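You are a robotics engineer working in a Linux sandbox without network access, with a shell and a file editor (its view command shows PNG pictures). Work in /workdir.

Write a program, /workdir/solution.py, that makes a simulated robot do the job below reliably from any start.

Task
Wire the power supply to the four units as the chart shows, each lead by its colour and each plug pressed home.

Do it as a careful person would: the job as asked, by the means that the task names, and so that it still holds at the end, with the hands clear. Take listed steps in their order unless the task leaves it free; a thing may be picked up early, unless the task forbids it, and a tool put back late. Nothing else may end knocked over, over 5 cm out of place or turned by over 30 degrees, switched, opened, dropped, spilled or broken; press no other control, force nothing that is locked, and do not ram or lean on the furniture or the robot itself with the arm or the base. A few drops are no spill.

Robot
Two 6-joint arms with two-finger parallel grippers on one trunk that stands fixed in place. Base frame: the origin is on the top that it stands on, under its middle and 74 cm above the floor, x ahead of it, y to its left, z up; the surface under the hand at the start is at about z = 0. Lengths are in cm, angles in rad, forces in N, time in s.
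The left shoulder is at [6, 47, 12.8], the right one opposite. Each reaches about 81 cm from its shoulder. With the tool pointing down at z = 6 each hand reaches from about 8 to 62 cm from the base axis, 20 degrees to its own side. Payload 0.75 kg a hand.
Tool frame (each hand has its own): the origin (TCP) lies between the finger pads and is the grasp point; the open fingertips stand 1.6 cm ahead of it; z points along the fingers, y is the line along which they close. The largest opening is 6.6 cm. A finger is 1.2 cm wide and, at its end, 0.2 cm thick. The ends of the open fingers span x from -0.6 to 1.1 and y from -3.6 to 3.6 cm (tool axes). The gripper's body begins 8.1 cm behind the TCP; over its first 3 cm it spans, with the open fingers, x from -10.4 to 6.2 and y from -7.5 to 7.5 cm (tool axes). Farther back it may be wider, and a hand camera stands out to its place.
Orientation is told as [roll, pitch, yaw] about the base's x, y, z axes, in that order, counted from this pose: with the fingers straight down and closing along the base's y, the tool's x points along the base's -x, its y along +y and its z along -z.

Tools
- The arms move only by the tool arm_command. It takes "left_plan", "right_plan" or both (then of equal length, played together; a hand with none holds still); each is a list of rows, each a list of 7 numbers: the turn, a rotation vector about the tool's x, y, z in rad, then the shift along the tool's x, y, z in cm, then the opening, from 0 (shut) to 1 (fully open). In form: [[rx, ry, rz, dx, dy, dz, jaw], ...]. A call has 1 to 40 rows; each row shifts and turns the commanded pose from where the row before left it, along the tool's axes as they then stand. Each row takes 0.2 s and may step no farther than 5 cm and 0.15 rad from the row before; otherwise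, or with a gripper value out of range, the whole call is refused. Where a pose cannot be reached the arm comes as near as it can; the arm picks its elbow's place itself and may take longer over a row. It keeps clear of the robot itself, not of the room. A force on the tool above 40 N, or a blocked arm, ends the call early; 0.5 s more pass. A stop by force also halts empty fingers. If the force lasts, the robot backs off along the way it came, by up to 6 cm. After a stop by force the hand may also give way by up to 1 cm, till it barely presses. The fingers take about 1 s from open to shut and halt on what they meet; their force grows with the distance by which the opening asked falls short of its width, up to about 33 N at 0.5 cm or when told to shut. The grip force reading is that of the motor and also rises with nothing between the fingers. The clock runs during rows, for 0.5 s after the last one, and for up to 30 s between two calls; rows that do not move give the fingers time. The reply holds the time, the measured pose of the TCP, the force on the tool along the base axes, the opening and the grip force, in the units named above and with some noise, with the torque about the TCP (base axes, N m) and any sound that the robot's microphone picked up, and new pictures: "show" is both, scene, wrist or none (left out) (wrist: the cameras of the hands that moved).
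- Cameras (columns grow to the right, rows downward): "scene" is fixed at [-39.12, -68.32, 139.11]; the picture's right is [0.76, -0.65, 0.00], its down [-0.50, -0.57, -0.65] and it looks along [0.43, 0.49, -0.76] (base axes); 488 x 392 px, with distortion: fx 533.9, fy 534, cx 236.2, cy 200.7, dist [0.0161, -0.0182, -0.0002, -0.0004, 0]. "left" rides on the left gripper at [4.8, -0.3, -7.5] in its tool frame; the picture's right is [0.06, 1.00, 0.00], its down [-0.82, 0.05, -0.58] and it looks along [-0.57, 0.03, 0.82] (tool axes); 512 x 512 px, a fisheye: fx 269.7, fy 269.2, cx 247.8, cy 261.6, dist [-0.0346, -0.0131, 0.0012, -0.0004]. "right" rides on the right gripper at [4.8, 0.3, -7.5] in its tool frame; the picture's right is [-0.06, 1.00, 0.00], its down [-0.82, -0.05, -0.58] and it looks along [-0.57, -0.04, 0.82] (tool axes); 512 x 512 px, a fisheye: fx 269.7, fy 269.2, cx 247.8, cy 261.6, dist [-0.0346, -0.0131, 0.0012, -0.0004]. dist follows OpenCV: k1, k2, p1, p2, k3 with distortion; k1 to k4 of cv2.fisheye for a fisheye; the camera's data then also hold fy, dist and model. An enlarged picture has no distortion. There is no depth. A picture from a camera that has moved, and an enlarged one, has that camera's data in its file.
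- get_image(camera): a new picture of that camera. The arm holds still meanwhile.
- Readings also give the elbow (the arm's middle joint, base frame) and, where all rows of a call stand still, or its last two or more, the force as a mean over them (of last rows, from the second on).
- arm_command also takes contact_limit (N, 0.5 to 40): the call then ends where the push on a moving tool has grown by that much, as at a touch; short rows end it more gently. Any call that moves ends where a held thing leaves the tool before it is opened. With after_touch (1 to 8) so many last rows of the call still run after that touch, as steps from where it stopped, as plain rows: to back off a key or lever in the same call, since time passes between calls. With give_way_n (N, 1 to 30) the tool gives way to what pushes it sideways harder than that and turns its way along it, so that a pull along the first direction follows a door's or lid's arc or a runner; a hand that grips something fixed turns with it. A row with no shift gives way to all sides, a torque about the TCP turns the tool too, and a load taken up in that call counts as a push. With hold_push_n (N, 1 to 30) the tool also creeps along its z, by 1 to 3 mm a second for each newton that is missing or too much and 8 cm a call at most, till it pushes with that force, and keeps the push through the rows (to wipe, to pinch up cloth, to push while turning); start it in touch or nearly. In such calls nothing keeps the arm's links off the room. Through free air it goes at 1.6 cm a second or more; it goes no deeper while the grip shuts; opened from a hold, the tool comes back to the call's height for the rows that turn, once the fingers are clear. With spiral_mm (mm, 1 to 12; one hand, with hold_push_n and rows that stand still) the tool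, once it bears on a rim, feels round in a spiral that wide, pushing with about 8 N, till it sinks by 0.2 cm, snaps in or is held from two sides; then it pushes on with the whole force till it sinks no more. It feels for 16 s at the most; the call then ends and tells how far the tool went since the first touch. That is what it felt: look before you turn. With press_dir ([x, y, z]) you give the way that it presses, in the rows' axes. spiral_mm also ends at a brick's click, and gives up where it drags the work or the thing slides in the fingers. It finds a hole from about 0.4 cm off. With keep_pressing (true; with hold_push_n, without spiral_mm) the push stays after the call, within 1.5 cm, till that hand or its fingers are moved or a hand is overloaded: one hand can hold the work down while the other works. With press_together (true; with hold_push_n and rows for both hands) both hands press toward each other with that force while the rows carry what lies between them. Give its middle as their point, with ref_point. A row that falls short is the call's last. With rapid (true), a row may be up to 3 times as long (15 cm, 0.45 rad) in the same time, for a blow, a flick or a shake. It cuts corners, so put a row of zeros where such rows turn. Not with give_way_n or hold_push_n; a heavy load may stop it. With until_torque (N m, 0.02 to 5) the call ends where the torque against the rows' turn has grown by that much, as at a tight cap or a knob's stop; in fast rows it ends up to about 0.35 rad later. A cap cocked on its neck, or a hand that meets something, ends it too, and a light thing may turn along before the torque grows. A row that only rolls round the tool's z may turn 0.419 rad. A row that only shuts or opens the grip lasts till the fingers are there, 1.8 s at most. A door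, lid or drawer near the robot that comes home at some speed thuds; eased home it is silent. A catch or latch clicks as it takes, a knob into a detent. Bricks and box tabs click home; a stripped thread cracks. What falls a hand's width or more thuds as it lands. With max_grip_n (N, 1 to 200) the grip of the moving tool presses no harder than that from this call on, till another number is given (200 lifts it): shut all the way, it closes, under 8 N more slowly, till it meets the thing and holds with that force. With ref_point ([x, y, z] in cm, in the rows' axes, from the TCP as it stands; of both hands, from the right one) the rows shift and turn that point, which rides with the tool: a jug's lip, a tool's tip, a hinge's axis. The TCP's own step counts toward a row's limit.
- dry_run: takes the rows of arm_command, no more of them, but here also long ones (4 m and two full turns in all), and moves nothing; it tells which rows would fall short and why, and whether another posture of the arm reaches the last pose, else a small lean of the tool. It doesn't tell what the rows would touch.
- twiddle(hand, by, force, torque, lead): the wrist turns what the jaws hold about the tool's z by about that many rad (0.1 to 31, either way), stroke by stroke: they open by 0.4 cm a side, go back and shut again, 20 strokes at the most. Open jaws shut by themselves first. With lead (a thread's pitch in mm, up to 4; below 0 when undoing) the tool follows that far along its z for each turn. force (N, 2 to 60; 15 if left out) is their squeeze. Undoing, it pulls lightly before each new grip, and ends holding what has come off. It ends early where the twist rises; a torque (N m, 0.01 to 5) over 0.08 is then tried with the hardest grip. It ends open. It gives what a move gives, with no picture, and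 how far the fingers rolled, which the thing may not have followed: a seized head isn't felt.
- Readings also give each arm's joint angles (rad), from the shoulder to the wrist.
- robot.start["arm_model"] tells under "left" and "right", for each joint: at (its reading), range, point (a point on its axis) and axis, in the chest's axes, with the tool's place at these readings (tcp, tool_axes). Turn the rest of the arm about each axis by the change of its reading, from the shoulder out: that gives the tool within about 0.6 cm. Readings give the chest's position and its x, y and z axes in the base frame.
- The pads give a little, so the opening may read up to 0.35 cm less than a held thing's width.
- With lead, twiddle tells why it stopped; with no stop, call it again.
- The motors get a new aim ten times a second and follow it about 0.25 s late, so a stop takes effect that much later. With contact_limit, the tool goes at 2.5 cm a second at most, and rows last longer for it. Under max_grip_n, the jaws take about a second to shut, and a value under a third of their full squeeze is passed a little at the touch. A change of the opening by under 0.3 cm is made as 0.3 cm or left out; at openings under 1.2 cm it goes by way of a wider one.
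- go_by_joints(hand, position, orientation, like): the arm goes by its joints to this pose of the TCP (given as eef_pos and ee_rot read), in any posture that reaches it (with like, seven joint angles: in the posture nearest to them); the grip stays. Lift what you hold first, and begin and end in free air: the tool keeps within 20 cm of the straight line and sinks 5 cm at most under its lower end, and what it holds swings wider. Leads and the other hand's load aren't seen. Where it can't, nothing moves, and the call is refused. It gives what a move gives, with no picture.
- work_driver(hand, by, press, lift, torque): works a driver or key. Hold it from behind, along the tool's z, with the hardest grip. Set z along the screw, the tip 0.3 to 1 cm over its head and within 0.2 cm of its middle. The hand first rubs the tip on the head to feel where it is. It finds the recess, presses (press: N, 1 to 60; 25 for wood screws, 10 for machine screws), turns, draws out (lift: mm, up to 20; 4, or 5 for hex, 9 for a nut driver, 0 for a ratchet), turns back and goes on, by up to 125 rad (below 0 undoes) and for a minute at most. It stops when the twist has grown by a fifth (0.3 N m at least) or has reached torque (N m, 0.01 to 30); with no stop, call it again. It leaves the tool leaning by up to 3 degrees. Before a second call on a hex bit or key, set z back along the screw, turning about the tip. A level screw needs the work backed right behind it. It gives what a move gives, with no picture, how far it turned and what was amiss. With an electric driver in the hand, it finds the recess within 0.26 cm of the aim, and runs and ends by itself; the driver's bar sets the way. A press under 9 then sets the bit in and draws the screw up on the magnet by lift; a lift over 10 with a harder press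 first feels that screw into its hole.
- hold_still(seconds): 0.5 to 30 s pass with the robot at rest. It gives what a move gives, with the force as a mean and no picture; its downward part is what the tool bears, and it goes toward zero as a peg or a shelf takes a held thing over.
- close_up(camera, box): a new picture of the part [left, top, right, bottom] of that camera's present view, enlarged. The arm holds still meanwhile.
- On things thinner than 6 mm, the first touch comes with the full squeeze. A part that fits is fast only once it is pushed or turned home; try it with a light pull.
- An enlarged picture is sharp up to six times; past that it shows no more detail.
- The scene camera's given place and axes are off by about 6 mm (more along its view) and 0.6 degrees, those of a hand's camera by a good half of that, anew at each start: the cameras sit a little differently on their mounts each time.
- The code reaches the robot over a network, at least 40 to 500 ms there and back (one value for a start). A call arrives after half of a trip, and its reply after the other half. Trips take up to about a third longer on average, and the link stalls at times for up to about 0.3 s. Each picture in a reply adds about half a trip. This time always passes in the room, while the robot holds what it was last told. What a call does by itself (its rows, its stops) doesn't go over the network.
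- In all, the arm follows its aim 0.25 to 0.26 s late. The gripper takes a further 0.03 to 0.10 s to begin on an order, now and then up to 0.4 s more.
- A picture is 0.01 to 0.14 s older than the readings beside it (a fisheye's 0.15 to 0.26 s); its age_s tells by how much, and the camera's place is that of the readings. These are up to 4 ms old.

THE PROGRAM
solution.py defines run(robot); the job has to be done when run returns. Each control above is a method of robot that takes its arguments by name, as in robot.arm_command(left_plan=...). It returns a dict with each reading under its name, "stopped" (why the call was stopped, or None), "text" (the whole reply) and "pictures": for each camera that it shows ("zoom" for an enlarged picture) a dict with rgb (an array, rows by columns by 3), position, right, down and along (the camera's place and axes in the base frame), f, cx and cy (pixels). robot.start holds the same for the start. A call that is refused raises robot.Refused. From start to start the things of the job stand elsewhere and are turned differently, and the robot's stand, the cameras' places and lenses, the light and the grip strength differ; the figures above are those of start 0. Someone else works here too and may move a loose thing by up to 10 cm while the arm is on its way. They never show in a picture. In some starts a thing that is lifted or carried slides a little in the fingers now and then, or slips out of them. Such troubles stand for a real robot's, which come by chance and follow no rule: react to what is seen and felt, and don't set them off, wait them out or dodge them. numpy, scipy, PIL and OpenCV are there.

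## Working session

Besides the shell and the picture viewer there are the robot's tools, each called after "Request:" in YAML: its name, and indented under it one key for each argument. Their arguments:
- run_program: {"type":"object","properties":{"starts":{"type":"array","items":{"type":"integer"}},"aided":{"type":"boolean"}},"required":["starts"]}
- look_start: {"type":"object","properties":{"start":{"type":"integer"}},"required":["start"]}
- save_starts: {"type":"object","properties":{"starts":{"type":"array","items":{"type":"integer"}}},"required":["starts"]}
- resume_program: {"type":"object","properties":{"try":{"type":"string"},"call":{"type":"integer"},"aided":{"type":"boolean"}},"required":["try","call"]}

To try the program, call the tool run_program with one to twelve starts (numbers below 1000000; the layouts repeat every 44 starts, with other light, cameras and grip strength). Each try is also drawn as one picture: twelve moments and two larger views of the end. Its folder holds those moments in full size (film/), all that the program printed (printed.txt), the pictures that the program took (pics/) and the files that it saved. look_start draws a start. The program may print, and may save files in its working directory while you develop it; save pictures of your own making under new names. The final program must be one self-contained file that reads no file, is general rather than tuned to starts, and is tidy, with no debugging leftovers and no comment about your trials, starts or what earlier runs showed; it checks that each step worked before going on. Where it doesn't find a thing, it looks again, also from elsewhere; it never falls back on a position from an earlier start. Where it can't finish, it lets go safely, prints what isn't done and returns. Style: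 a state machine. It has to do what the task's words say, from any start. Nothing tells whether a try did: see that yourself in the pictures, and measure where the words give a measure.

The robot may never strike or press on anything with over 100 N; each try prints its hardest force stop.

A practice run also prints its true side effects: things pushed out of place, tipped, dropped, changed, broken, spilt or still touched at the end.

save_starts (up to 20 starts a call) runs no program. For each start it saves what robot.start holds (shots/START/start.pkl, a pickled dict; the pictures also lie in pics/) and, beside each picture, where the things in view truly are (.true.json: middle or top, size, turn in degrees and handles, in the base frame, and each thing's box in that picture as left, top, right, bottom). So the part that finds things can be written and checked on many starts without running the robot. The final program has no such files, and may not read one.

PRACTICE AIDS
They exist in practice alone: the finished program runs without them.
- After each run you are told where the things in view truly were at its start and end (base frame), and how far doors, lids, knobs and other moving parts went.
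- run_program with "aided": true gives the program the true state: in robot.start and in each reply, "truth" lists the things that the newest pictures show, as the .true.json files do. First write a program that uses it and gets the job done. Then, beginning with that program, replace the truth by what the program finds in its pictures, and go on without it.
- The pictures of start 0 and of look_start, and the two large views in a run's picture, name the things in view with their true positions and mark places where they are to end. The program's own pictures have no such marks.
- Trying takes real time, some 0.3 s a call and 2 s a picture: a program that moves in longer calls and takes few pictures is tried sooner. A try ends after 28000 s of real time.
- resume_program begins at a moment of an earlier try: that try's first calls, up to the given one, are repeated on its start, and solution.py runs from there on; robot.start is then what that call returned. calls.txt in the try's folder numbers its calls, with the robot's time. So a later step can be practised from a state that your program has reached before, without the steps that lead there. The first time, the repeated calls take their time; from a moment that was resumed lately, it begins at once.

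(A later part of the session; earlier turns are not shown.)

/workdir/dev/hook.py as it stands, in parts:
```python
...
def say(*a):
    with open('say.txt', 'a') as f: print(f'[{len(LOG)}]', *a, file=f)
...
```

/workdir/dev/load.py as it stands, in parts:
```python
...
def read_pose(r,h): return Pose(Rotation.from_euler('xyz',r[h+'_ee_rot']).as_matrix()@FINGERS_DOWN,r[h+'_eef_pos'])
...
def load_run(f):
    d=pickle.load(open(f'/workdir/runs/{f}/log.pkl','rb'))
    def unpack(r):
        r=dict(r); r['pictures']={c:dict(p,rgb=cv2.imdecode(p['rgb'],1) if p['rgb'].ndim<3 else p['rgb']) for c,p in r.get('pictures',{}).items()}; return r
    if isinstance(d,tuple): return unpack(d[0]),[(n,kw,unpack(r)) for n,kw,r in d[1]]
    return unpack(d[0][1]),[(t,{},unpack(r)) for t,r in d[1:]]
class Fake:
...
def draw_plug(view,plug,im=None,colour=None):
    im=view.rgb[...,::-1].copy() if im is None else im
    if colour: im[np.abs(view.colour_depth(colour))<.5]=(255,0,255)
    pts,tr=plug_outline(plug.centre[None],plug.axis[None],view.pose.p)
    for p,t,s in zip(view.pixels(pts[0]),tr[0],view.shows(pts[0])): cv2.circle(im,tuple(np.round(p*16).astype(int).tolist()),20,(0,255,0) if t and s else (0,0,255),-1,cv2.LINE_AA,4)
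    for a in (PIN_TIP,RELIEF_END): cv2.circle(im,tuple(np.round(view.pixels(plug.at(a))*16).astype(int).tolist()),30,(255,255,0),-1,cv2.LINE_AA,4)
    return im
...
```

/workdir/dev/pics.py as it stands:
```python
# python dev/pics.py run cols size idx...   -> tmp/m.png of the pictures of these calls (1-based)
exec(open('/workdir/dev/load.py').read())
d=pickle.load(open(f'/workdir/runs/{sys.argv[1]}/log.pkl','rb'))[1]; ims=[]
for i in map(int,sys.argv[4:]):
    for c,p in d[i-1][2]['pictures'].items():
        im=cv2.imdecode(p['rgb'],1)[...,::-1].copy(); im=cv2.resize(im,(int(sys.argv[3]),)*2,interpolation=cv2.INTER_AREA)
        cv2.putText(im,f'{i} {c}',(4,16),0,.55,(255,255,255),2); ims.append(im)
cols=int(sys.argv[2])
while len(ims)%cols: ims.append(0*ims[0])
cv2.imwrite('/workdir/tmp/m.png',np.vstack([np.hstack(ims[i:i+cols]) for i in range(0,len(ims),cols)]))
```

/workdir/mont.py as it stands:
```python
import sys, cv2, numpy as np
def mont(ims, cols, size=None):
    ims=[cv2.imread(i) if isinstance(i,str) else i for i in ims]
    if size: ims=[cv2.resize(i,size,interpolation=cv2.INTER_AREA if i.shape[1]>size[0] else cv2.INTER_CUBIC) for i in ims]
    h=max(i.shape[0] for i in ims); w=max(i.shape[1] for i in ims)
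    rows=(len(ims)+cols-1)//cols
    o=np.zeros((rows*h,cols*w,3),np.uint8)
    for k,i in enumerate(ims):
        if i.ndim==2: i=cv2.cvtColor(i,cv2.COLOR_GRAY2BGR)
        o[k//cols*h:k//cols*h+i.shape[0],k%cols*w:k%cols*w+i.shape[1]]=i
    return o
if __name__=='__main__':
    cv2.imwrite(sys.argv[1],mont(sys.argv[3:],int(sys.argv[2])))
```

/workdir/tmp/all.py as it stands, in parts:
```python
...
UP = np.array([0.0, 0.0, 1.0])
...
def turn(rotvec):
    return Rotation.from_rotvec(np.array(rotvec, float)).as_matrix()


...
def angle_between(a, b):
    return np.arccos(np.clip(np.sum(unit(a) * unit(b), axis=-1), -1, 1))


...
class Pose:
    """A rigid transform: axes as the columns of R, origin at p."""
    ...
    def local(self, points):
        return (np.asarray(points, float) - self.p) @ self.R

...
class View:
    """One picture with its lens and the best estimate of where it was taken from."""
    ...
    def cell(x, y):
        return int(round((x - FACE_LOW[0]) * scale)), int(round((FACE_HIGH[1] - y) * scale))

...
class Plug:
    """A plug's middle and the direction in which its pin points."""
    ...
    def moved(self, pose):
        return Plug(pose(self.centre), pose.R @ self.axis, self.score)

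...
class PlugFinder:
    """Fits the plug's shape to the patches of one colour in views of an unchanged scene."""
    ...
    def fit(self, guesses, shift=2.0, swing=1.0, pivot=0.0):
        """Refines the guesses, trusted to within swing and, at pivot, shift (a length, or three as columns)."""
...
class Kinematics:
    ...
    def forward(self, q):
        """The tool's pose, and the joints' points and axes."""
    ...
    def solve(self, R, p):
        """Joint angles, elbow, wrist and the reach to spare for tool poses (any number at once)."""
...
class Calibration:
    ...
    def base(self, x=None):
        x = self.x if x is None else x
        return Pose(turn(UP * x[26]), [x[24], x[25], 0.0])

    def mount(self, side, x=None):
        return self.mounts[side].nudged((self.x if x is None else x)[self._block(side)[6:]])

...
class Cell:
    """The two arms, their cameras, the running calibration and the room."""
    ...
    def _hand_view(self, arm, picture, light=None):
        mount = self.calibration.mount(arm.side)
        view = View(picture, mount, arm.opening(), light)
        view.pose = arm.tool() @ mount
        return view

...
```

```bash
cd /workdir && python dev/t_stiff.py 016_start15 | tail -50; sed -n 150,330p runs/016*/say.txt | grep -v note | cut -c1-200
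```

```text
  j3 compliance -2.7 mrad/Nm  offs 4.9 resid 8.0  dq range -14 24 tau range -0.94 1.88
  j4 compliance 1.1 mrad/Nm  offs -1.8 resid 6.4  dq range -30 13 tau range -2.69 4.11
  j5 compliance 51.1 mrad/Nm  offs -3.3 resid 7.7  dq range -38 14 tau range -0.12 0.27
016_start15 right 39
  j0 compliance 1.3 mrad/Nm  offs -1.2 resid 7.0  dq range -21 15 tau range -3.44 3.94
  j1 compliance 3.4 mrad/Nm  offs -0.7 resid 8.7  dq range -33 29 tau range -10.26 3.30
  j2 compliance 3.5 mrad/Nm  offs 3.1 resid 8.0  dq range -24 26 tau range -4.68 4.43
  j3 compliance 5.8 mrad/Nm  offs 1.2 resid 6.8  dq range -19 13 tau range -0.85 2.33
  j4 compliance 0.5 mrad/Nm  offs -2.6 resid 7.8  dq range -21 16 tau range -4.25 4.26
  j5 compliance 132.4 mrad/Nm  offs -2.0 resid 9.8  dq range -40 21 tau range -0.09 0.25
53 [-4.  6.  5. 15.  1. -4.] [-0.18 -1.78 -1.54  0.47  0.14 -0.07] [ 0.77  0.4   1.75  1.18  0.94 -1.86] [ 1.4 -0.8  3.7]
54 [-4.  3.  4. 12.  1. -6.] [ 0.51 -1.2  -0.3   0.08  0.67 -0.09] [ -1.  17.   2.  13.  -5. -17.] [-1.2  1.2  2.7]
55 [-2.  4.  6. 12.  0. -4.] [-0.22 -1.65 -1.38  0.39  0.16 -0.05] [ -3.   5.  -1.   3.  -0. -10.] [ 1.4 -0.6  3.5]
56 [-0.  3.  8. 14. -0. -6.] [-0.2  -2.04 -1.73  0.49  0.17 -0.09] [-0.  3.  0.  3. -3. -4.] [ 1.6 -0.9  4.2]
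57 [ 2.  2.  7. 12.  2. -4.] [-0.62 -1.74 -1.77  0.5  -0.06 -0.04] [-0.  0.  6.  6. -5. -6.] [ 2.6 -1.2  3.6]
58 [ 3.  1.  6. 10.  4. -1.] [-0.8  -1.27 -1.43  0.33 -0.14 -0.03] [ 1. -0.  3.  3. -4. -3.] [ 2.8 -0.8  2.7]
59 [  3.   4.  10.  16.  -1. -11.] [-0.27 -2.14 -0.39 -0.    0.74 -0.06] [ 2.  5. -0.  2.  0. -3.] [-1.1  3.9  4.9]
60 [  3.   9.   9.  12.  -1. -13.] [-0.74 -4.15 -2.09  0.67  0.8   0.03] [  0.   2.   5.  13.  -4. -11.] [0.6 3.  9.1]
61 [  2.  11.  11.   5.  -4. -13.] [-0.31 -5.23 -2.49  0.89  1.1   0.02] [  1.   5.   1.  14.   0. -13.] [-0.7  3.3 11.3]
62 [ -0.  16.  15.   4.  -8. -16.] [-0.15 -6.13 -2.54  1.    1.43  0.05] [ -1.   2.   1.   9.   1. -12.] [-2.1  4.8 13.2]
63 [ -3.  23.  15.  -5.  -8. -13.] [-0.56 -7.53 -4.59  1.69  1.09  0.02] [ -0.  -1.   6.  16.  -1. -18.] [ 0.9  1.4 15.7]
64 [ -7.  28.  16. -10.  -8. -12.] [-0.38 -8.68 -4.97  1.88  1.54  0.02] [ -1.   1.   4.  13.  -0. -17.] [ 0.1  2.4 18.2]
65 [-0.  0. -0.  1.  1. -5.] [-0.28 -1.19 -1.    0.31  0.05 -0.06] [ 0. -0.  0. -1. -1.  5.] [ 1.  -0.3  2.3]
99 [-5.  4.  9. 14. -1. -9.] [ 0.28 -1.38 -1.05  0.41  0.24 -0.04] [ 0.74  0.5   1.6   1.14  1.15 -1.93] [ 0.5 -1.1  3. ]
100 [ -3.   4.  11.  16.  -3. -10.] [-0.26 -1.53 -1.19  0.4   0.17 -0.04] [ -3.  12.   5.   6.  -5. -19.] [ 1.4 -0.5  3.3]
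101 [ -2.   3.  14.  17.  -4. -12.] [ 0.2  -2.11 -1.5   0.67  0.37 -0.02] [ 0.  8.  1.  4. -4. -9.] [ 0.7 -1.1  4.5]
102 [ -2.   2.  15.  16.  -2. -11.] [-0.58 -1.8  -1.41  0.46  0.18 -0.02] [ 0.  3.  4.  4. -5. -8.] [ 2.1 -0.3  3.9]
103 [ -1.   0.  17.  17.  -3. -12.] [ 0.35 -1.7  -1.24  0.46  0.33 -0.07] [0. 0. 0. 0. 0. 0.] [ 0.5 -1.2  3.6]
104 [ -0.  -1.  18.  17.  -5. -12.] [-0.49 -1.9  -1.36  0.48  0.22 -0.04] [-0.  1.  2.  1. -0. -3.] [1.6 0.  4. ]
105 [  2.   4.  13.  12.  -5. -11.] [-0.22 -2.94 -1.93  0.8   0.46 -0.03] [ -2.   2.   8.  10.  -4. -11.] [ 1.2 -0.3  6.2]
106 [  4.   9.  13.  12.  -8. -17.] [-0.24 -3.97 -1.59  0.66  0.88  0.06] [-1.  3.  2.  5. -2. -3.] [-1.1  2.9  8.6]
107 [  7.  13.  14.  13. -14. -26.] [-0.56 -6.22 -1.73  0.77  1.78  0.14] [-2.  4.  1.  4.  2. -1.] [-3.1  7.5 13.8]
108 [  8.  20.  12.  11. -18. -35.] [-1.46 -7.11 -1.95  0.81  2.    0.23] [-0.  2.  3.  7. -1. -1.] [-2.3  9.8 16. ]
109 [ 10.  26.  11.   6. -23. -38.] [-0.8  -8.48 -2.13  1.06  2.8   0.27] [-1.  2.  1.  9.  1. -5.] [-4.3 11.1 19.2]
110 [-0. -1.  2.  3. -1. -6.] [-0.56 -1.36 -0.59  0.25  0.15  0.02] [ 0.  1. -2. -3.  1.  6.] [0.2 1.5 2.8]
136 [-2.  7.  8.  4. -0. -5.] [-0.1  -2.86 -1.95  0.78  0.07 -0.01] [ 0.7   0.81  1.08  1.2   1.1  -1.77] [1.7 1.3 4.9]
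137 [-1.  7.  7.  3. -3. -2.] [-0.72 -2.75 -2.06  0.74 -0.14  0.  ] [  2.   4.  18.  12.  -8. -25.] [3.  1.4 4.7]
138 [-2. 10.  5.  3. -1. -4.] [-0.93 -2.4  -1.9   0.65 -0.23 -0.03] [ 3.  4.  4.  4. -6. -6.] [3.3 1.3 4. ]
139 [-3.  7.  8.  5. -2. -8.] [ 0.73 -2.09 -0.72  0.34  0.79 -0.  ] [ 0.  7. -3. -0.  1. -1.] [-1.9 -1.4  3.8]
140 [-4.  7.  3.  5. -1. -6.] [ 1.57 -1.63  0.54 -0.02  1.71  0.01] [ 0.  1.  3.  0. -0. -2.] [-6.3 -5.2  3.3]
141 [-6.  7. -4.  1.  3. -1.] [ 2.78 -0.74  2.48 -0.57  2.92  0.06] [-0.  2.  1.  1. -1. -1.] [-12.8 -10.6   2.2]
142 [-6. 13. -6. -1.  2. -4.] [ 2.91 -2.42  1.26 -0.16  2.79 -0.  ] [-1.  2.  0.  5. -1. -5.] [-12.   -9.2   4.9]
143 [ -6.  16.  -3.   0.  -1. -11.] [ 1.65 -3.05  0.8  -0.16  2.44  0.03] [-1.  5. -3.  2.  1. -0.] [-10.4 -10.1   6. ]
144 [ -6.  19.  -2.  -5.  -3. -16.] [ 1.81 -4.7   0.21  0.2   2.82  0.05] [-0.  4.  1.  9. -0. -4.] [-11.9 -11.6   8.8]
145 [ -8.  18.   7.  -5. -11. -27.] [ 3.02 -4.79  1.23 -0.07  4.01  0.1 ] [ 0.  7. -7.  4.  6.  1.] [-16.7 -15.4   9.5]
146 [-10.  21.  10. -10. -14. -28.] [ 2.14 -7.05 -0.95  0.85  3.24  0.15] [-1.  3. -1.  8.  3. -8.] [-12.7 -12.   12.9]
147 [-13.  22.  18. -13. -18. -36.] [ 2.29 -7.56 -0.24  0.6   4.26  0.16] [-0.  5. -5.  7.  5. -3.] [-16.2 -16.9  14.2]
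148 [-17.  26.  21. -15. -19. -36.] [ 0.44 -9.14 -3.64  1.89  1.81  0.24] [ -0.   2.  -0.   6.   2. -11.] [-5.6 -6.4 15.9]
149 [-21.  29.  26. -18. -21. -40.] [ -0.26 -10.26  -4.68   2.33   1.47   0.25] [-1.  2. -1.  6.  3. -8.] [-3.4 -5.2 17.6]
150 [  1.  -4.  10.   5.  -8. -13.] [ 1.91 -0.33  2.58 -0.83  2.8   0.05] [ -1.   4. -10.  -5.   8.  13.] [-11.6 -11.6   1.7]
[150]     relax [] [40.56  5.65  7.36] [-11.6 -11.6   1.7]
[151]     grip 2.6 2.62 [40.62  5.78  7.57]
[153] look right marks 12 tool [42.05  2.73 10.06] resid [-0.04 -0.01 -0.02]
[154]   inspect C [40.51  6.35  6.62] ax[-0.13  0.1  -0.99] s0.77 depth 0.25 TRUE [30.1, 0.9, 6.5] y-10 t5 [40.0, 6.8, 6.6] y-119 t5
[154] == choose_lead yellow t=273 wall=588
[154] == find_plugs yellow t=273 wall=588
[156] look right marks 14 tool [21.86 -4.7  12.31] resid [-0.02  0.07  0.1 ]
[158] look right marks 7 tool [14.52 -4.09 13.84] resid [ 0.  0. -0.]
[160] look right marks 20 tool [29.34 -5.01 15.6 ] resid [0.05 0.02 0.02]
[162] look right marks 15 tool [35.76 -9.56 14.54] resid [ 0.07 -0.03 -0.08]
[165] look left marks 24 tool [37.2  12.93 19.29] resid [ 0.01  0.05 -0.03]
[167] look left marks 23 tool [44.06 12.54 19.35] resid [ 0.02  0.01 -0.08]
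[167] == make_plan yellow t=309 wall=669
[167] plan left 52 cost 2.2 [40.21  6.41  6.5 ] C
[167] == pick yellow t=309 wall=669
[169]   loose [40.17  6.39  6.45] ax[ 0.06  0.27 -0.96] s0.88 inhand [-0.45  0.02  7.6 ] F -2.4 TRUE [31.8, -3.9, 1.7] y10 t45 [39.8, 6.5, 6.6] y-121 t4
[171]   loose [40.09  6.17  6.37] ax[ 0.05  0.3  -0.95] s0.89 inhand [ 0.33 -0.06  5.27] F -0.1 TRUE [31.8, -3.9, 1.7] y10 t45 [39.8, 6.5, 6.6] y-121 t4
[176]   loose [40.1   6.26  6.39] ax[ 0.06  0.3  -0.95] s0.91 inhand [ 0.17 -0.    1.07] F 2.3 TRUE [31.8, -3.9, 1.7] y10 t45 [39.8, 6.5, 6.6] y-121 t4
[177]     grip 0.0 1.14 [40.28  6.63  7.42]
[178]   picked 1.14 [ 0.17 -0.    1.07] ax[0.78 0.   0.62] s0.91
[178] == carry yellow t=328 wall=708
[179]   landing [array([40.21,  6.41,  6.5 ])]
[179] == insert yellow t=331 wall=718
[180] look left marks 13 tool [40.6   7.33 14.46] resid [ 0.01  0.03 -0.04]
[182] look left marks 15 tool [40.69  7.09 10.75] resid [-0.02  0.01 -0.05]
[183]   held [ 0.15 -0.    0.99] ax[0.79 0.01 0.61] s0.89 change 0.11 world [40.35  6.5  10.02] ax[ 0.02  0.01 -1.  ] s0.89 TRUE [35.9, -4.7, 1.3] y9 t61 [40.0, 6.8, 10.1] y-137 t13
[184]     nudge [-0.11  0.07 -1.61] tip [ 0.15 -0.14  1.62] F [ 1.2 -0.1  4. ] 1.17
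[185]     nudge [-0.12  0.1  -0.76] tip [-0.09  0.    0.82] F [ 0.7 -0.9  3.7] 1.17
[186]     nudge [ 0.07 -0.   -0.39] tip [-0.01  0.06  0.47] F [ 2.2 -0.6  3.9] 1.17
[187]     nudge [ 0.01 -0.05 -0.2 ] tip [0.02 0.09 0.19] F [ 2.1 -0.4  4.2] 1.17
[188]     nudge [-0.01 -0.07  0.01] tip [0.05 0.08 0.1 ] F [ 1.4 -1.   3.2] 1.17
[189]     nudge [-0.04 -0.06  0.04] tip [0.05 0.08 0.06] F [-1.2  1.   3.2] 1.17
[190]     nudge [-0.03 -0.05 -0.4 ] tip [ 0.08  0.02 -0.01] F [-4.1  3.3  5.6] 1.17
[191]     nudge [-0.05 -0.01 -0.4 ] tip [ 0.09  0.01 -0.01] F [-4.4  6.5 10.6] 1.17
[192]     nudge [-0.06 -0.   -0.4 ] tip [ 0.1   0.01 -0.02] F [-2.8  7.5 14.8] 1.17
[193]     nudge [-0.06 -0.01 -0.4 ] tip [ 0.07  0.04 -0.01] F [-0.9  8.3 19.3] 1.17
[193]   pressed 0.01
[194]     relax [] [40.68  7.25  7.51] [-4.6  2.4  2.9]
[195]     feel ['the left tool went since the first touch: [0.12, 0.22, -0.27]'] [40.39  6.85  4.22]
[196]     relax ["stopped in row 2 (left hand): the force on the tool changed by as much as was asked; the commanded pose now lies on the row's line, as far along as the tool got"] [40.82  7.5   7.21]
[199] look left marks 15 tool [40.57  7.29 10.25] resid [-0.02  0.   -0.  ]
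[200]   held [0.18 0.   0.92] ax[ 0.79 -0.01  0.61] s0.89 change 0.07 world [40.26  6.75  9.55] ax[-0.03  0.01 -1.  ] s0.89 TRUE [35.8, -4.8, 1.2] y14 t62 [39.9, 6.9, 9.6] y-135 t12
[201]     nudge [-0.04 -0.14 -1.19] tip [ 0.38 -0.19  2.52] F [ 8.2 -3.8  1. ] 1.17
[202]     nudge [-0.28  0.14 -1.44] tip [0.07 0.07 1.43] F [ 3.7 -1.5  2.1] 1.17
[203]     nudge [-0.05 -0.05 -0.85] tip [0.14 0.03 0.75] F [1.7 0.3 3.3] 1.17
[204]     nudge [-0.11 -0.02 -0.41] tip [ 0.01 -0.03  0.34] F [ 1.5 -0.6  3.3] 1.17
[205]     nudge [-0.    0.02 -0.4 ] tip [-0.01 -0.06  0.1 ] F [ 2.6 -0.2  3.7] 1.17
[206]     nudge [ 0.01  0.04 -0.4 ] tip [ 0.03 -0.14 -0.04] F [-1.1  1.9  6.1] 1.14
[207]     nudge [-0.02  0.08 -0.4 ] tip [ 0.06 -0.16 -0.04] F [ 4.9 -1.5  9.1] 1.14
[208]     nudge [-0.03  0.09 -0.4 ] tip [ 0.05 -0.16 -0.05] F [ 2.2  0.9 13.8] 1.14
[209]     nudge [-0.03  0.1  -0.4 ] tip [ 0.04 -0.16 -0.05] F [ 4.5  1.3 16. ] 1.14
[210]     nudge [-0.03  0.1  -0.4 ] tip [ 0.04 -0.16 -0.05] F [-1.7  4.3 19.3] 1.14
[210]   pressed 0.05
[211]     relax ["stopped in row 2 (left hand): the force on the tool changed by as much as was asked; the commanded pose now lies on the row's line, as far along as the tool got"] [40.47  7.09  7.5 ]
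[212]     feel ['the left tool went since the first touch: [0.01, 0.08, -0.02]'] [40.48  6.28  4.52]
[213]     relax ["stopped in row 2 (left hand): the force on the tool changed by as much as was asked; the commanded pose now lies on the row's line, as far along as the tool got"] [40.62  7.05  7.46]
[216] look left marks 14 tool [40.78  7.11 11.64] resid [-0.02 -0.04 -0.02]
[217]   held [0.19 0.01 0.88] ax[ 0.79 -0.01  0.62] s0.94 change 0.03 world [40.52  6.58 10.96] ax[ 0.02 -0.03 -1.  ] s0.94 TRUE [35.9, -4.8, 1.2] y9 t62 [40.1, 6.8, 11.0] y-135 t12
[218]     nudge [-0.23 -0.06 -2.32] tip [0.33 0.05 2.01] F [-4.6  2.4  2.4] 1.14
[219]     nudge [-0.25 -0.04 -1.05] tip [0.05 0.01 1.04] F [ 2.5 -0.9  3.5] 1.14
[220]     nudge [-0.04 -0.   -0.55] tip [ 0.06 -0.05  0.59] F [ 2.4 -0.6  4.1] 1.14
[221]     nudge [-0.05  0.04 -0.29] tip [-0.01 -0.02  0.37] F [1.5 0.3 4.9] 1.14
[222]     nudge [ 0.01  0.01 -0.4 ] tip [-0.07 -0.01  0.03] F [-1.9  1.7  5.4] 1.14
[223]     nudge [ 0.04  0.01 -0.4 ] tip [ 0.05 -0.13  0.01] F [-4.5  5.5  9.1] 1.14
[224]     nudge [-0.03  0.08 -0.4 ] tip [ 0.07 -0.25 -0.  ] F [ 0.4  3.4 12.1] 1.14
[225]     nudge [-0.04  0.15 -0.4 ] tip [ 0.08 -0.27 -0.  ] F [ 1.9  2.4 14.7] 1.14
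[226]     nudge [-0.05  0.16 -0.4 ] tip [ 0.08 -0.27 -0.01] F [ 3.7  1.2 20.1] 1.14
[226]   pressed 0.01
[227]     relax ["stopped in row 2 (left hand): the force on the tool changed by as much as was asked; the commanded pose now lies on the row's line, as far along as the tool got"] [40.58  6.86  7.51]
[228]     feel ['the left tool went since the first touch: [0.02, 0.08, -0.02]'] [40.49  6.08  4.53]
[229]     relax ["stopped in row 2 (left hand): the force on the tool changed by as much as was asked; the commanded pose now lies on the row's line, as far along as the tool got"] [40.72  6.79  7.47]
[230] !! SETBACK insert the yellow plug does not go into socket C []
[230] == recover yellow t=443 wall=1099
[231]     relax ["stopped in row 2 (left hand): the force on the tool changed by as much as was asked; the commanded pose now lies on the row's line, as far along as the tool got"] [40.71  6.82 10.43]
[232]     grip 2.6 2.55 [40.72  6.82 10.43]
[233] == choose_lead yellow t=448 wall=1115
[233] == find_plugs yellow t=448 wall=1115
[236] look left marks 19 tool [40.51 13.71 17.27] resid [-0. -0.  0.]
[238] look left marks 20 tool [32.26  6.01 17.32] resid [-0.03 -0.09 -0.02]
[238] == make_plan yellow t=456 wall=1137
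[238] !! SETBACK make_plan the yellow plug is out of the hands' reach []
[238] == recover yellow t=456 wall=1138
[238] == choose_lead yellow t=456 wall=1138
[238] == find_plugs yellow t=456 wall=1138
[240] look left marks 21 tool [33.08  7.53 16.  ] resid [-0.03 -0.12  0.02]
[242] look left marks 20 tool [41.51 15.1  16.56] resid [-0.    0.08 -0.04]
[242] == make_plan yellow t=470 wall=1161
[242] !! SETBACK make_plan the yellow plug is out of the hands' reach []
[242] == recover yellow t=470 wall=1162
[242] == choose_lead yellow t=470 wall=1162
[242] == find_plugs blue t=470 wall=1162
[244] look left marks 7 tool [41.44 37.54 14.33] resid [-0.05  0.06 -0.03]
[246] look left marks 5 tool [36.21 46.4  12.72] resid [-0.12  0.14 -0.3 ]
[246] == make_plan blue t=484 wall=1186
[246] plan left 52 cost 4.4 [38.09 43.59  0.46] PUMP
[246] == pick blue t=484 wall=1187
[248]   loose [38.04 43.71  0.49] ax[-0.94 -0.34  0.01] s0.97 inhand [0.13 0.04 7.87] F 0.2 TRUE [37.4, 43.8, 0.7] y110 t90 [38.8, 39.9, 0.7] y110 t90
[250]   loose [38.08 43.74  0.49] ax[-0.94 -0.34  0.01] s0.97 inhand [ 0.36 -0.31  4.03] F -3.7 TRUE [37.4, 43.8, 0.7] y110 t90 [38.8, 39.9, 0.7] y110 t90
[255]   loose [38.05 43.76  0.49] ax[-0.94 -0.34  0.07] s0.97 inhand [0.08 0.15 1.61] F -3.2 TRUE [37.4, 43.8, 0.7] y110 t90 [38.8, 39.9, 0.7] y110 t90
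[256]     grip 0.0 1.14 [39.11 43.9   1.7 ]
[257]   picked 1.14 [0.08 0.15 1.61] ax[ 0.82 -0.    0.57] s0.97
[257] == carry blue t=502 wall=1221
[260]   landing [array([18.63, 28.33,  0.  ])]
[260] == insert blue t=514 wall=1264
[261] look left marks 17 tool [32.35 22.04 14.29] resid [-0.03  0.02 -0.05]
[263] look left marks 19 tool [32.69 21.8  10.8 ] resid [0.03 0.02 0.06]
[264]   held [ 0.07 -0.02  1.57] ax[ 0.83 -0.02  0.56] s0.91 change 0.20 world [32.06 20.72  9.84] ax[ 0.01  0.01 -1.  ] s0.91 TRUE [31.5, 20.7, 9.8] y-26 t3 [21.6, 19.6, 1.3] y73 t61
[265]     nudge [ 0.03 -0.07 -1.36] tip [-0.03 -0.05  1.46] F [ 2.  -0.4  3.1] 1.14
[266]     nudge [ 0.02  0.04 -0.64] tip [-0.06 -0.08  0.82] F [1.2 0.4 4. ] 1.14
[267]     nudge [ 0.05  0.06 -0.39] tip [-0.11 -0.06  0.41] F [1.4 0.6 4. ] 1.14
[268]     nudge [ 0.08  0.05 -0.16] tip [-0.14 -0.07  0.31] F [ 1.1 -0.2  3.6] 1.14
[269]     nudge [ 0.1   0.05 -0.08] tip [-0.05  0.07  0.13] F [-1.2  0.6  2.3] 1.14
[270]     nudge [ 0.04 -0.05  0.02] tip [-0.06  0.1   0.03] F [-2.7  0.8  3.1] 1.14
[271]     nudge [ 0.04 -0.06 -0.4 ] tip [-0.05  0.07 -0.19] F [-4.8  2.4  5.3] 1.12
[272]     nudge [ 0.03 -0.04 -0.4 ] tip [-0.08 -0.03 -0.37] F [-6.1  5.2  9.5] 1.14
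[273]     nudge [ 0.05  0.02 -0.4 ] tip [-0.05 -0.09 -0.48] F [-4.7  4.7 12.3] 1.17
[274]     nudge [ 0.03  0.05 -0.4 ] tip [-0.04 -0.21 -0.6 ] F [-11.1   6.8  19.4] 1.17
[274]   pressed 0.60
[274] == release blue t=528 wall=1319
[275]     relax [] [32.78 21.55  7.26] [-3.4  1.5  7.7]
[276]     grip 2.6 2.55 [32.78 21.55  7.26]
[278] look left marks 13 tool [34.16 24.48 10.19] resid [ 0.    0.01 -0.09]
[279]   inspect PUMP [32.28 20.79  6.55] ax[-0.1  -0.08 -0.99] s0.92 depth 0.33 TRUE [31.5, 20.5, 6.5] y-23 t4 [21.2, 19.8, 1.1] y49 t65
[279] == choose_lead blue t=534 wall=1332
[279] == find_plugs blue t=534 wall=1332
[281] look left marks 6 tool [25.86 28.16 12.33] resid [ 0.03 -0.05  0.1 ]
[283] look left marks 5 tool [22.41 34.46 12.52] resid [-0.01 -0.04 -0.03]
[285] look left marks 18 tool [30.29 26.15 15.66] resid [-0.04  0.04 -0.  ]
[287] look left marks 25 tool [24.23 19.49 17.2 ] resid [-0.04 -0.1   0.04]
[287] == make_plan blue t=551 wall=1361
[287] plan left 44 cost 4.5 [32.06 20.44  6.46] PUMP
[287] == pick blue t=551 wall=1362
[289]   loose [31.96 20.92  6.63] ax[-0.02  0.05 -1.  ] s0.96 inhand [-0.21  0.32  7.29] F -0.1 TRUE [31.5, 20.5, 6.5] y-23 t4 [21.2, 19.8, 1.1] y49 t65
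[291]   loose [32.03 20.67  6.6 ] ax[-0.08  0.26 -0.96] s0.97 inhand [ 0.1  -0.18  4.71] F 4.6 TRUE [31.5, 20.5, 6.5] y-23 t4 [21.2, 19.8, 1.1] y49 t65
[296]   loose [32.1  20.33  6.48] ax[-0.08  0.29 -0.95] s0.97 inhand [-0.19 -0.01  1.48] F 0.8 TRUE [31.5, 20.5, 6.5] y-23 t4 [21.2, 19.8, 1.1] y49 t65
[299]   loose [32.07 20.29  6.43] ax[-0.08  0.28 -0.96] s0.97 inhand [ 0.16 -0.    1.3 ] F -0.6 TRUE [31.5, 20.5, 6.5] y-23 t4 [21.2, 19.8, 1.1] y49 t65
[300]     grip 0.0 1.17 [32.01 20.67  7.72]
[301]   picked 1.17 [ 0.16 -0.    1.3 ] ax[ 0.7  -0.01  0.72] s0.97
[301] == carry blue t=576 wall=1396
[304]   landing [array([18.66, 28.35,  0.  ])]
[304] == insert blue t=586 wall=1429
[305] look left marks 13 tool [30.95 20.95 14.37] resid [-0.08 -0.09  0.08]
[307] look left marks 13 tool [31.32 20.29 10.72] resid [-0.09 -0.06  0.1 ]
[308]   held [0.17 0.02 1.34] ax[ 0.67 -0.02  0.74] s0.90 change 0.11 world [32.14 20.29  9.65] ax[ 0.04 -0.02 -1.  ] s0.90 TRUE [31.5, 20.4, 9.5] y52 t14 [23.6, 26.1, 1.4] y179 t57
[309]     nudge [-0.05  0.17 -1.17] tip [ 0.03 -0.22  1.54] F [-1.2 -0.5  3.9] 1.17
[310]     nudge [-0.02  0.17 -0.7 ] tip [0.02 0.02 0.72] F [-0.3 -2.1  5.4] 1.17
[311]     nudge [-0.02 -0.01 -0.31] tip [0.03 0.07 0.49] F [-0.5 -0.8  4.9] 1.17
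[312]     nudge [-0.02 -0.05 -0.22] tip [0.03 0.11 0.24] F [-1.  -0.4  4.5] 1.17
[313]     nudge [-0.02 -0.08 -0.03] tip [0.02 0.07 0.06] F [-1.8  1.3  4.1] 1.17
```

View /workdir/runs/016_start15/film.png

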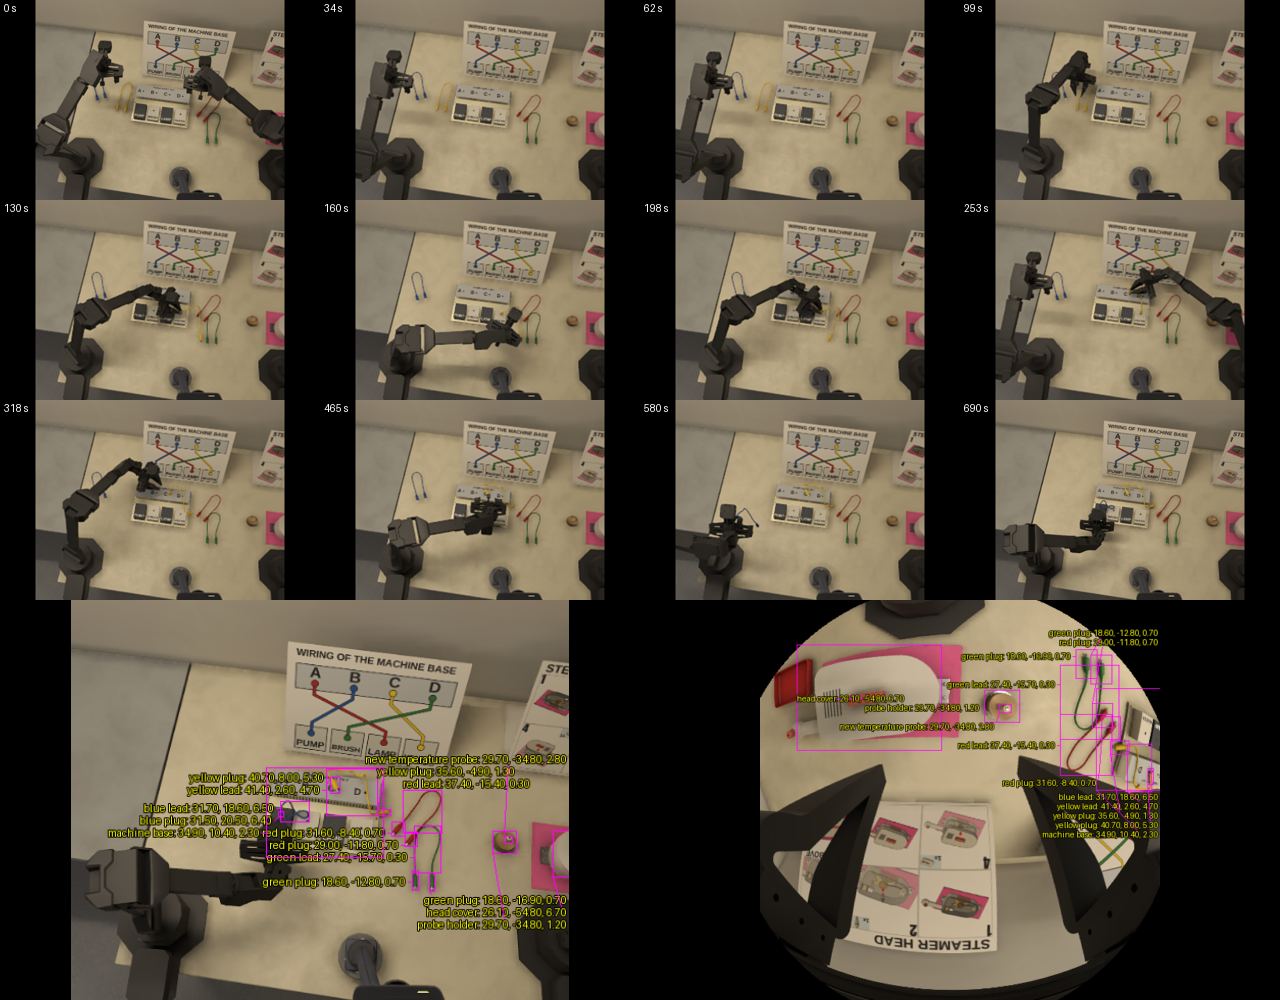

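```bash
cd /workdir && cat runs/016_start15/printed.txt | head -40; ls runs/016_start15/film; cat shots/15/pics/000_scene.true.json | python -c "
import json,sys
d=json.load(sys.stdin)
for t in (d if isinstance(d,list) else d.get('things',d)): print(t)"
```

```text
RELEASE: the yellow plug is not home in socket HEATER
RELEASE: the yellow plug is not home in socket C
INSERT: the yellow plug does not go into socket C
MAKE_PLAN: the yellow plug is out of the hands' reach
MAKE_PLAN: the yellow plug is out of the hands' reach
RELEASE: the blue plug is not home in socket PUMP
RELEASE: the blue plug is not home in socket PUMP
00_0s.png
01_34s.png
02_62s.png
03_99s.png
04_130s.png
05_160s.png
06_198s.png
07_253s.png
08_318s.png
09_465s.png
10_580s.png
11_690s.png
{'name': 'red lead', 'centre': [37.4, -15.4, 0.3], 'corners': [[30.8, -13.1, 0.7], [40.9, -19.5, 0.2], [42.5, -17.1, 0.2], [33.3, -9.8, 0.7]], 'top_z': 0.7, 'box': [325, 190, 363, 228]}
{'name': 'red plug', 'centre': [31.6, -8.4, 0.7], 'size': [1.3, 1.3, 4.6], 'yaw': 53.0, 'tilt': 90, 'foot_top_z': [0.0, 1.3], 'box': [314, 217, 327, 231]}
{'name': 'red plug', 'centre': [29.0, -11.8, 0.7], 'size': [1.3, 1.3, 4.6], 'yaw': 53.0, 'tilt': 90, 'foot_top_z': [0.0, 1.3], 'box': [327, 227, 339, 241]}
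{'name': 'blue lead', 'centre': [46.5, 44.8, 0.3], 'corners': [[39.5, 44.6, 0.7], [40.9, 40.6, 0.7], [51.8, 45.0, 0.2], [50.6, 48.0, 0.2]], 'top_z': 0.7, 'box': [114, 152, 135, 183]}
{'name': 'blue plug', 'centre': [37.4, 43.8, 0.7], 'size': [1.3, 1.3, 4.6], 'yaw': 110.0, 'tilt': 90, 'foot_top_z': [0.0, 1.3], 'box': [118, 183, 124, 200]}
{'name': 'blue plug', 'centre': [38.8, 39.9, 0.7], 'size': [1.3, 1.3, 4.6], 'yaw': 110.0, 'tilt': 90, 'foot_top_z': [0.0, 1.3], 'box': [133, 179, 140, 196]}
{'name': 'yellow lead', 'centre': [41.3, 29.2, 0.3], 'corners': [[34.4, 28.2, 0.7], [46.1, 26.8, 0.2], [46.6, 29.6, 0.2], [35.1, 32.4, 0.7]], 'top_z': 0.7, 'box': [162, 161, 190, 206]}
{'name': 'yellow plug', 'centre': [32.9, 32.7, 0.7], 'size': [1.3, 1.3, 4.6], 'yaw': 81.0, 'tilt': 90, 'foot_top_z': [0.0, 1.3], 'box': [157, 202, 164, 219]}
{'name': 'yellow plug', 'centre': [32.2, 28.6, 0.7], 'size': [1.3, 1.3, 4.6], 'yaw': 81.0, 'tilt': 90, 'foot_top_z': [0.0, 1.3], 'box': [172, 205, 180, 222]}
{'name': 'green lead', 'centre': [27.4, -15.7, 0.3], 'corners': [[20.8, -16.9, 0.7], [31.9, -18.7, 0.2], [32.5, -15.0, 0.2], [20.8, -12.8, 0.7]], 'top_z': 0.7, 'box': [336, 221, 362, 267]}
{'name': 'green plug', 'centre': [18.6, -12.8, 0.7], 'size': [1.3, 1.3, 4.6], 'yaw': 90.0, 'tilt': 90, 'foot_top_z': [0.0, 1.3], 'box': [334, 265, 340, 284]}
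{'name': 'green plug', 'centre': [18.6, -16.9, 0.7], 'size': [1.3, 1.3, 4.6], 'yaw': 90.0, 'tilt': 90, 'foot_top_z': [0.0, 1.3], 'box': [351, 267, 356, 285]}
{'name': 'machine base', 'centre': [34.9, 10.4, 2.3], 'size': [28.4, 19.6, 4.6], 'yaw': -95.0, 'tilt': 0, 'foot_top_z': [0.0, 4.6], 'box': [186, 164, 305, 252]}
{'name': 'wiring chart', 'centre': [59.6, 0.1, 13.3], 'size': [42.0, 19.3, 26.5], 'yaw': -95.0, 'tilt': 0, 'foot_top_z': [0.0, 26.5], 'box': [209, 40, 393, 158]}
{'name': 'new temperature probe', 'centre': [29.7, -34.8, 2.8], 'size': [1.2, 1.2, 4.7], 'yaw': -95.0, 'tilt': 0, 'foot_top_z': [0.4, 5.1]}
{'name': 'probe holder', 'centre': [29.7, -34.8, 1.2], 'size': [5.4, 5.4, 2.4], 'yaw': -95.0, 'tilt': 0, 'foot_top_z': [0.0, 2.4], 'box': [413, 230, 424, 248]}
```

```bash
cd /workdir && cat > dev/t_give.py <<'EOF'
exec(open('/workdir/dev/load.py').read())
f='016_start15'
first,log=load_run(f); cell=Cell(Fake(first))
C=np.array([15,3.6,3.5,15,7,100])*1e-5
def Jof(K,q,point):
    _,pts,ax=K.forward(q); return np.c_[np.cross(ax,point-pts),ax].T
rows=[]
for side,a,b in (('left',58,64),('left',104,109),('right',139,149),('left',189,193),('left',205,210),('left',222,226),('left',270,274)):
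    K=cell.calibration.kinematics[side]
    r0=read_pose(log[a-1][2],side); aim=r0
    for n,kw,r in log[a:b]:
        for row in kw[side+'_plan']: aim=aim@Pose(turn(row[:3]),row[3:6])
    r1=read_pose(log[b-1][2],side)
    q0=K.solve(r0.R,r0.p)[0]; q1=K.solve(r1.R,r1.p)[0]; qa=K.solve(aim.R,aim.p)[0]
    F=np.array(log[b-1][2][side+'_contact_force'])-np.array(log[a-1][2][side+'_contact_force'])
    J=Jof(K,q1,r1([0.1,0,1.3]))
    g=J@(C*(J[:3].T@[0,0,-1.]))
    gap=J@(qa-q1)
    print(side,a,b,'q',q1,'dF',F)
    print('   gap',gap[:3],np.degrees(gap[3:]),' model for same z',g[:3]*gap[2]/g[2],np.degrees(g[3:]*gap[2]/g[2]),'N',round(gap[2]/g[2],1))
    print('   dq',(1000*(qa-q1)).round(),'tau/N cm',J[2].round(0), 'c', (1e5*(qa-q1)/(-J[2]*F[2])).round(1))
EOF
python dev/t_give.py
```

```text
left 58 64 q [ 0.77  0.44  1.78  1.28  0.91 -1.98] dF [-2.7  3.2 15.5]
   gap [ 0.32  0.75 -1.99] [ 2.11 -0.04  0.06]  model for same z [-0.36  0.64 -1.99] [ 2.43  0.52 -0.59] N 13.2
   dq [-10.  27.  10. -20. -12. -11.] tau/N cm [ -0. -49. -31.  13.   7.   0.] c [   -inf     3.5     2.1    10.2    10.6 20317.4]
left 104 109 q [ 0.74  0.54  1.63  1.19  1.13 -1.99] dF [-5.9 11.1 15.2]
   gap [-0.09 -0.24 -1.44] [ 0.67 -1.31 -0.9 ]  model for same z [-0.22  0.46 -1.44] [ 1.79  0.25 -0.44] N 9.5
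   dq [ 10.  27.  -7. -12. -19. -26.] tau/N cm [ -0. -49. -28.  15.   8.   0.] c [    inf     3.6    -1.6     5.3    15.4 32344.6]
right 139 149 q [ 0.7   0.86  1.09  1.27  1.1  -1.84] dF [-1.5 -3.8 13.8]
   gap [ 0.95 -1.04 -2.45] [-1.96 -1.08 -0.74]  model for same z [-0.26 -0.47 -2.45] [-2.55  0.62  0.41] N 11.1
   dq [-18.  22.  19. -23. -19. -32.] tau/N cm [  0. -61. -35.  17.   4.  -0.] c [     inf      2.5      4.       9.9     32.2 -43150.5]
left 189 193 q [ 0.53  0.64  1.4   1.02  1.3  -1.93] dF [ 0.3  7.3 16.1]
   gap [-0.23 -0.07 -1.56] [ 0.93 -0.92 -0.66]  model for same z [-0.24  0.46 -1.56] [ 1.86  0.59 -0.41] N 10.1
   dq [  9.  17.  11. -14. -25. -27.] tau/N cm [ -0. -50. -27.  16.   7.   0.] c [    inf     2.2     2.6     5.5    23.2 67970.7]
left 205 210 q [ 0.53  0.62  1.45  1.05  1.25 -2.02] dF [-4.3  4.5 15.6]
   gap [-0.12  0.41 -1.9 ] [ 1.87 -0.17 -0.48]  model for same z [-0.31  0.56 -1.9 ] [ 2.25  0.74 -0.52] N 12.3
   dq [  1.  22.  10. -25. -16. -13.] tau/N cm [ -0. -50. -28.  15.   7.  -0.] c [     inf      2.9      2.4     10.6     15.6 -18340.5]
left 222 226 q [ 0.54  0.63  1.42  1.03  1.27 -1.97] dF [ 5.6 -0.5 14.7]
   gap [-0.22  0.57 -1.61] [ 1.87 -0.11 -0.38]  model for same z [-0.25  0.47 -1.61] [ 1.91  0.61 -0.43] N 10.3
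   dq [ -1.  12.  19. -26. -14. -11.] tau/N cm [ -0. -50. -28.  15.   6.  -0.] c [    -inf      1.6      4.7     11.4     14.8 -42006.2]
left 270 274 q [ 0.29  0.33  2.02  1.03  1.35 -2.34] dF [-8.4  6.  16.3]
   gap [ 0.05  0.24 -0.98] [ 0.97 -0.85 -0.16]  model for same z [-0.31  0.38 -0.98] [ 1.46  0.48 -0.53] N 11.7
   dq [ -0.  12.   7. -13. -25. -18.] tau/N cm [ -0. -32. -17.  13.  13.   0.] c [   -inf     2.2     2.4     6.2    11.9 24772.9]/workdir/dev/t_give.py:21: RuntimeWarning: divide by zero encountered in divide
  print('   dq',(1000*(qa-q1)).round(),'tau/N cm',J[2].round(0), 'c', (1e5*(qa-q1)/(-J[2]*F[2])).round(1))
```

```bash
cd /workdir && python dev/pics.py 016_start15 4 400 51 52 69 114 182 183 264 308
```

```text
(no output)
```

View /workdir/tmp/m.png

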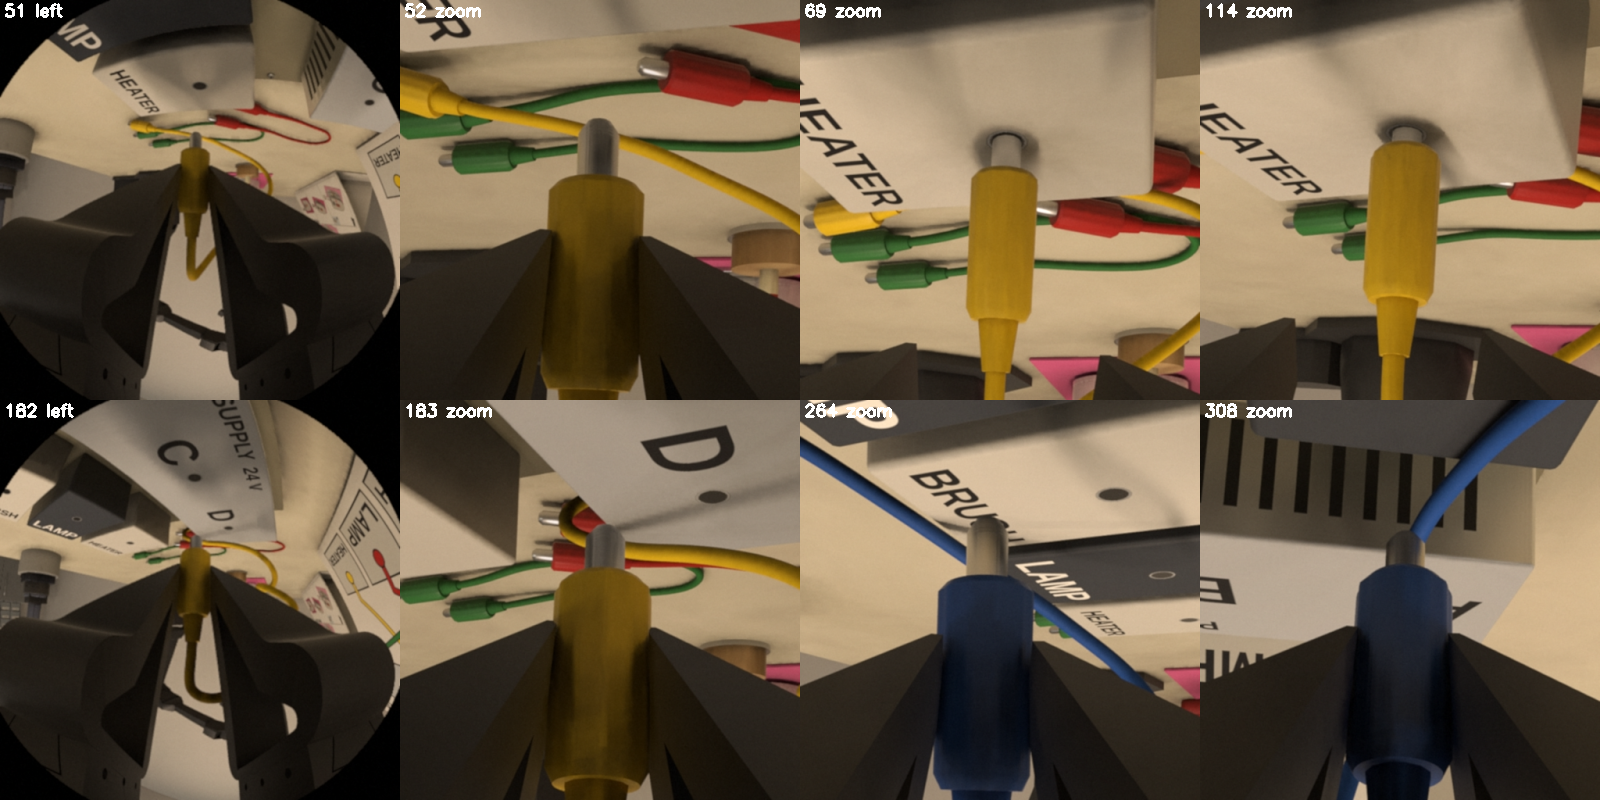

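```bash
cd /workdir && cat > dev/t_held.py <<'EOF'
exec(open('/workdir/dev/load.py').read())
f='016_start15'
first,log=load_run(f); cell=Cell(Fake(first))
snap=pickle.load(open(f'/workdir/runs/{f}/snaps.pkl','rb'))[-1]
cell.calibration.x=snap['x']
import re
cases=[]
held=None
for l in open(f'/workdir/runs/{f}/say.txt'):
    m=re.match(r'\[(\d+)\]\s+held \[(.*?)\] ax\[(.*?)\].*TRUE(.*)',l)
    if m: cases.append((int(m[1]),Plug([float(v) for v in m[2].split()],[float(v) for v in m[3].split()]),m[4]))
ims=[]
for i,held,tr in cases:
    n,kw,r=log[i-1]; side=kw['camera']; arm=cell.arms[side]; cell.reply=log[i-2][2] if side+'_eef_pos' in log[i-2][2] else r
    colour='yellow' if i<240 else 'blue'
    wide=cell._hand_view(arm,log[i-2][2]['pictures'][side])
    z=View(r['pictures']['zoom'],light=wide.light); z.pose=wide.pose if False else arm.tool()@cell.calibration.mount(side)
    tool=arm.tool(); guess=held.moved(tool); closing=tool.R[:,1]
    F=PlugFinder([z],colour,cell.calibration.base())
    gs=[Plug(guess.centre,turn(closing*s)@guess.axis) for s in (-.3,0,.3)]
    out=F.fit(gs,shift=.4,swing=.3)
    print(i,[(f'{np.degrees(angle_between(p.axis,-UP)):.1f}',round(p.score,2)) for p in out],tool.local(out[0].centre),out[0].axis@tool.R,tr)
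    ims.append(draw_plug(z,out[0],colour=colour))
while len(ims)%4: ims.append(0*ims[0])
cv2.imwrite('tmp/m.png',cv2.resize(np.vstack([np.hstack(ims[i:i+4]) for i in range(0,len(ims),4)]),None,fx=.8,fy=.8))
EOF
python dev/t_held.py
```

```text
Traceback (most recent call last):
  File "/workdir/dev/t_held.py", line 16, in <module>
    wide=cell._hand_view(arm,log[i-2][2]['pictures'][side])
  File "/workdir/tmp/all.py", line 1360, in _hand_view
    view = View(picture, mount, arm.opening(), light)
                                ~~~~~~~~~~~^^
  File "/workdir/tmp/all.py", line 1234, in opening
    return self.cell.reply[self.side + "_opening"]
           ~~~~~~~~~~~~~~~^^^^^^^^^^^^^^^^^^^^^^^^
KeyError: 'left_opening'
```

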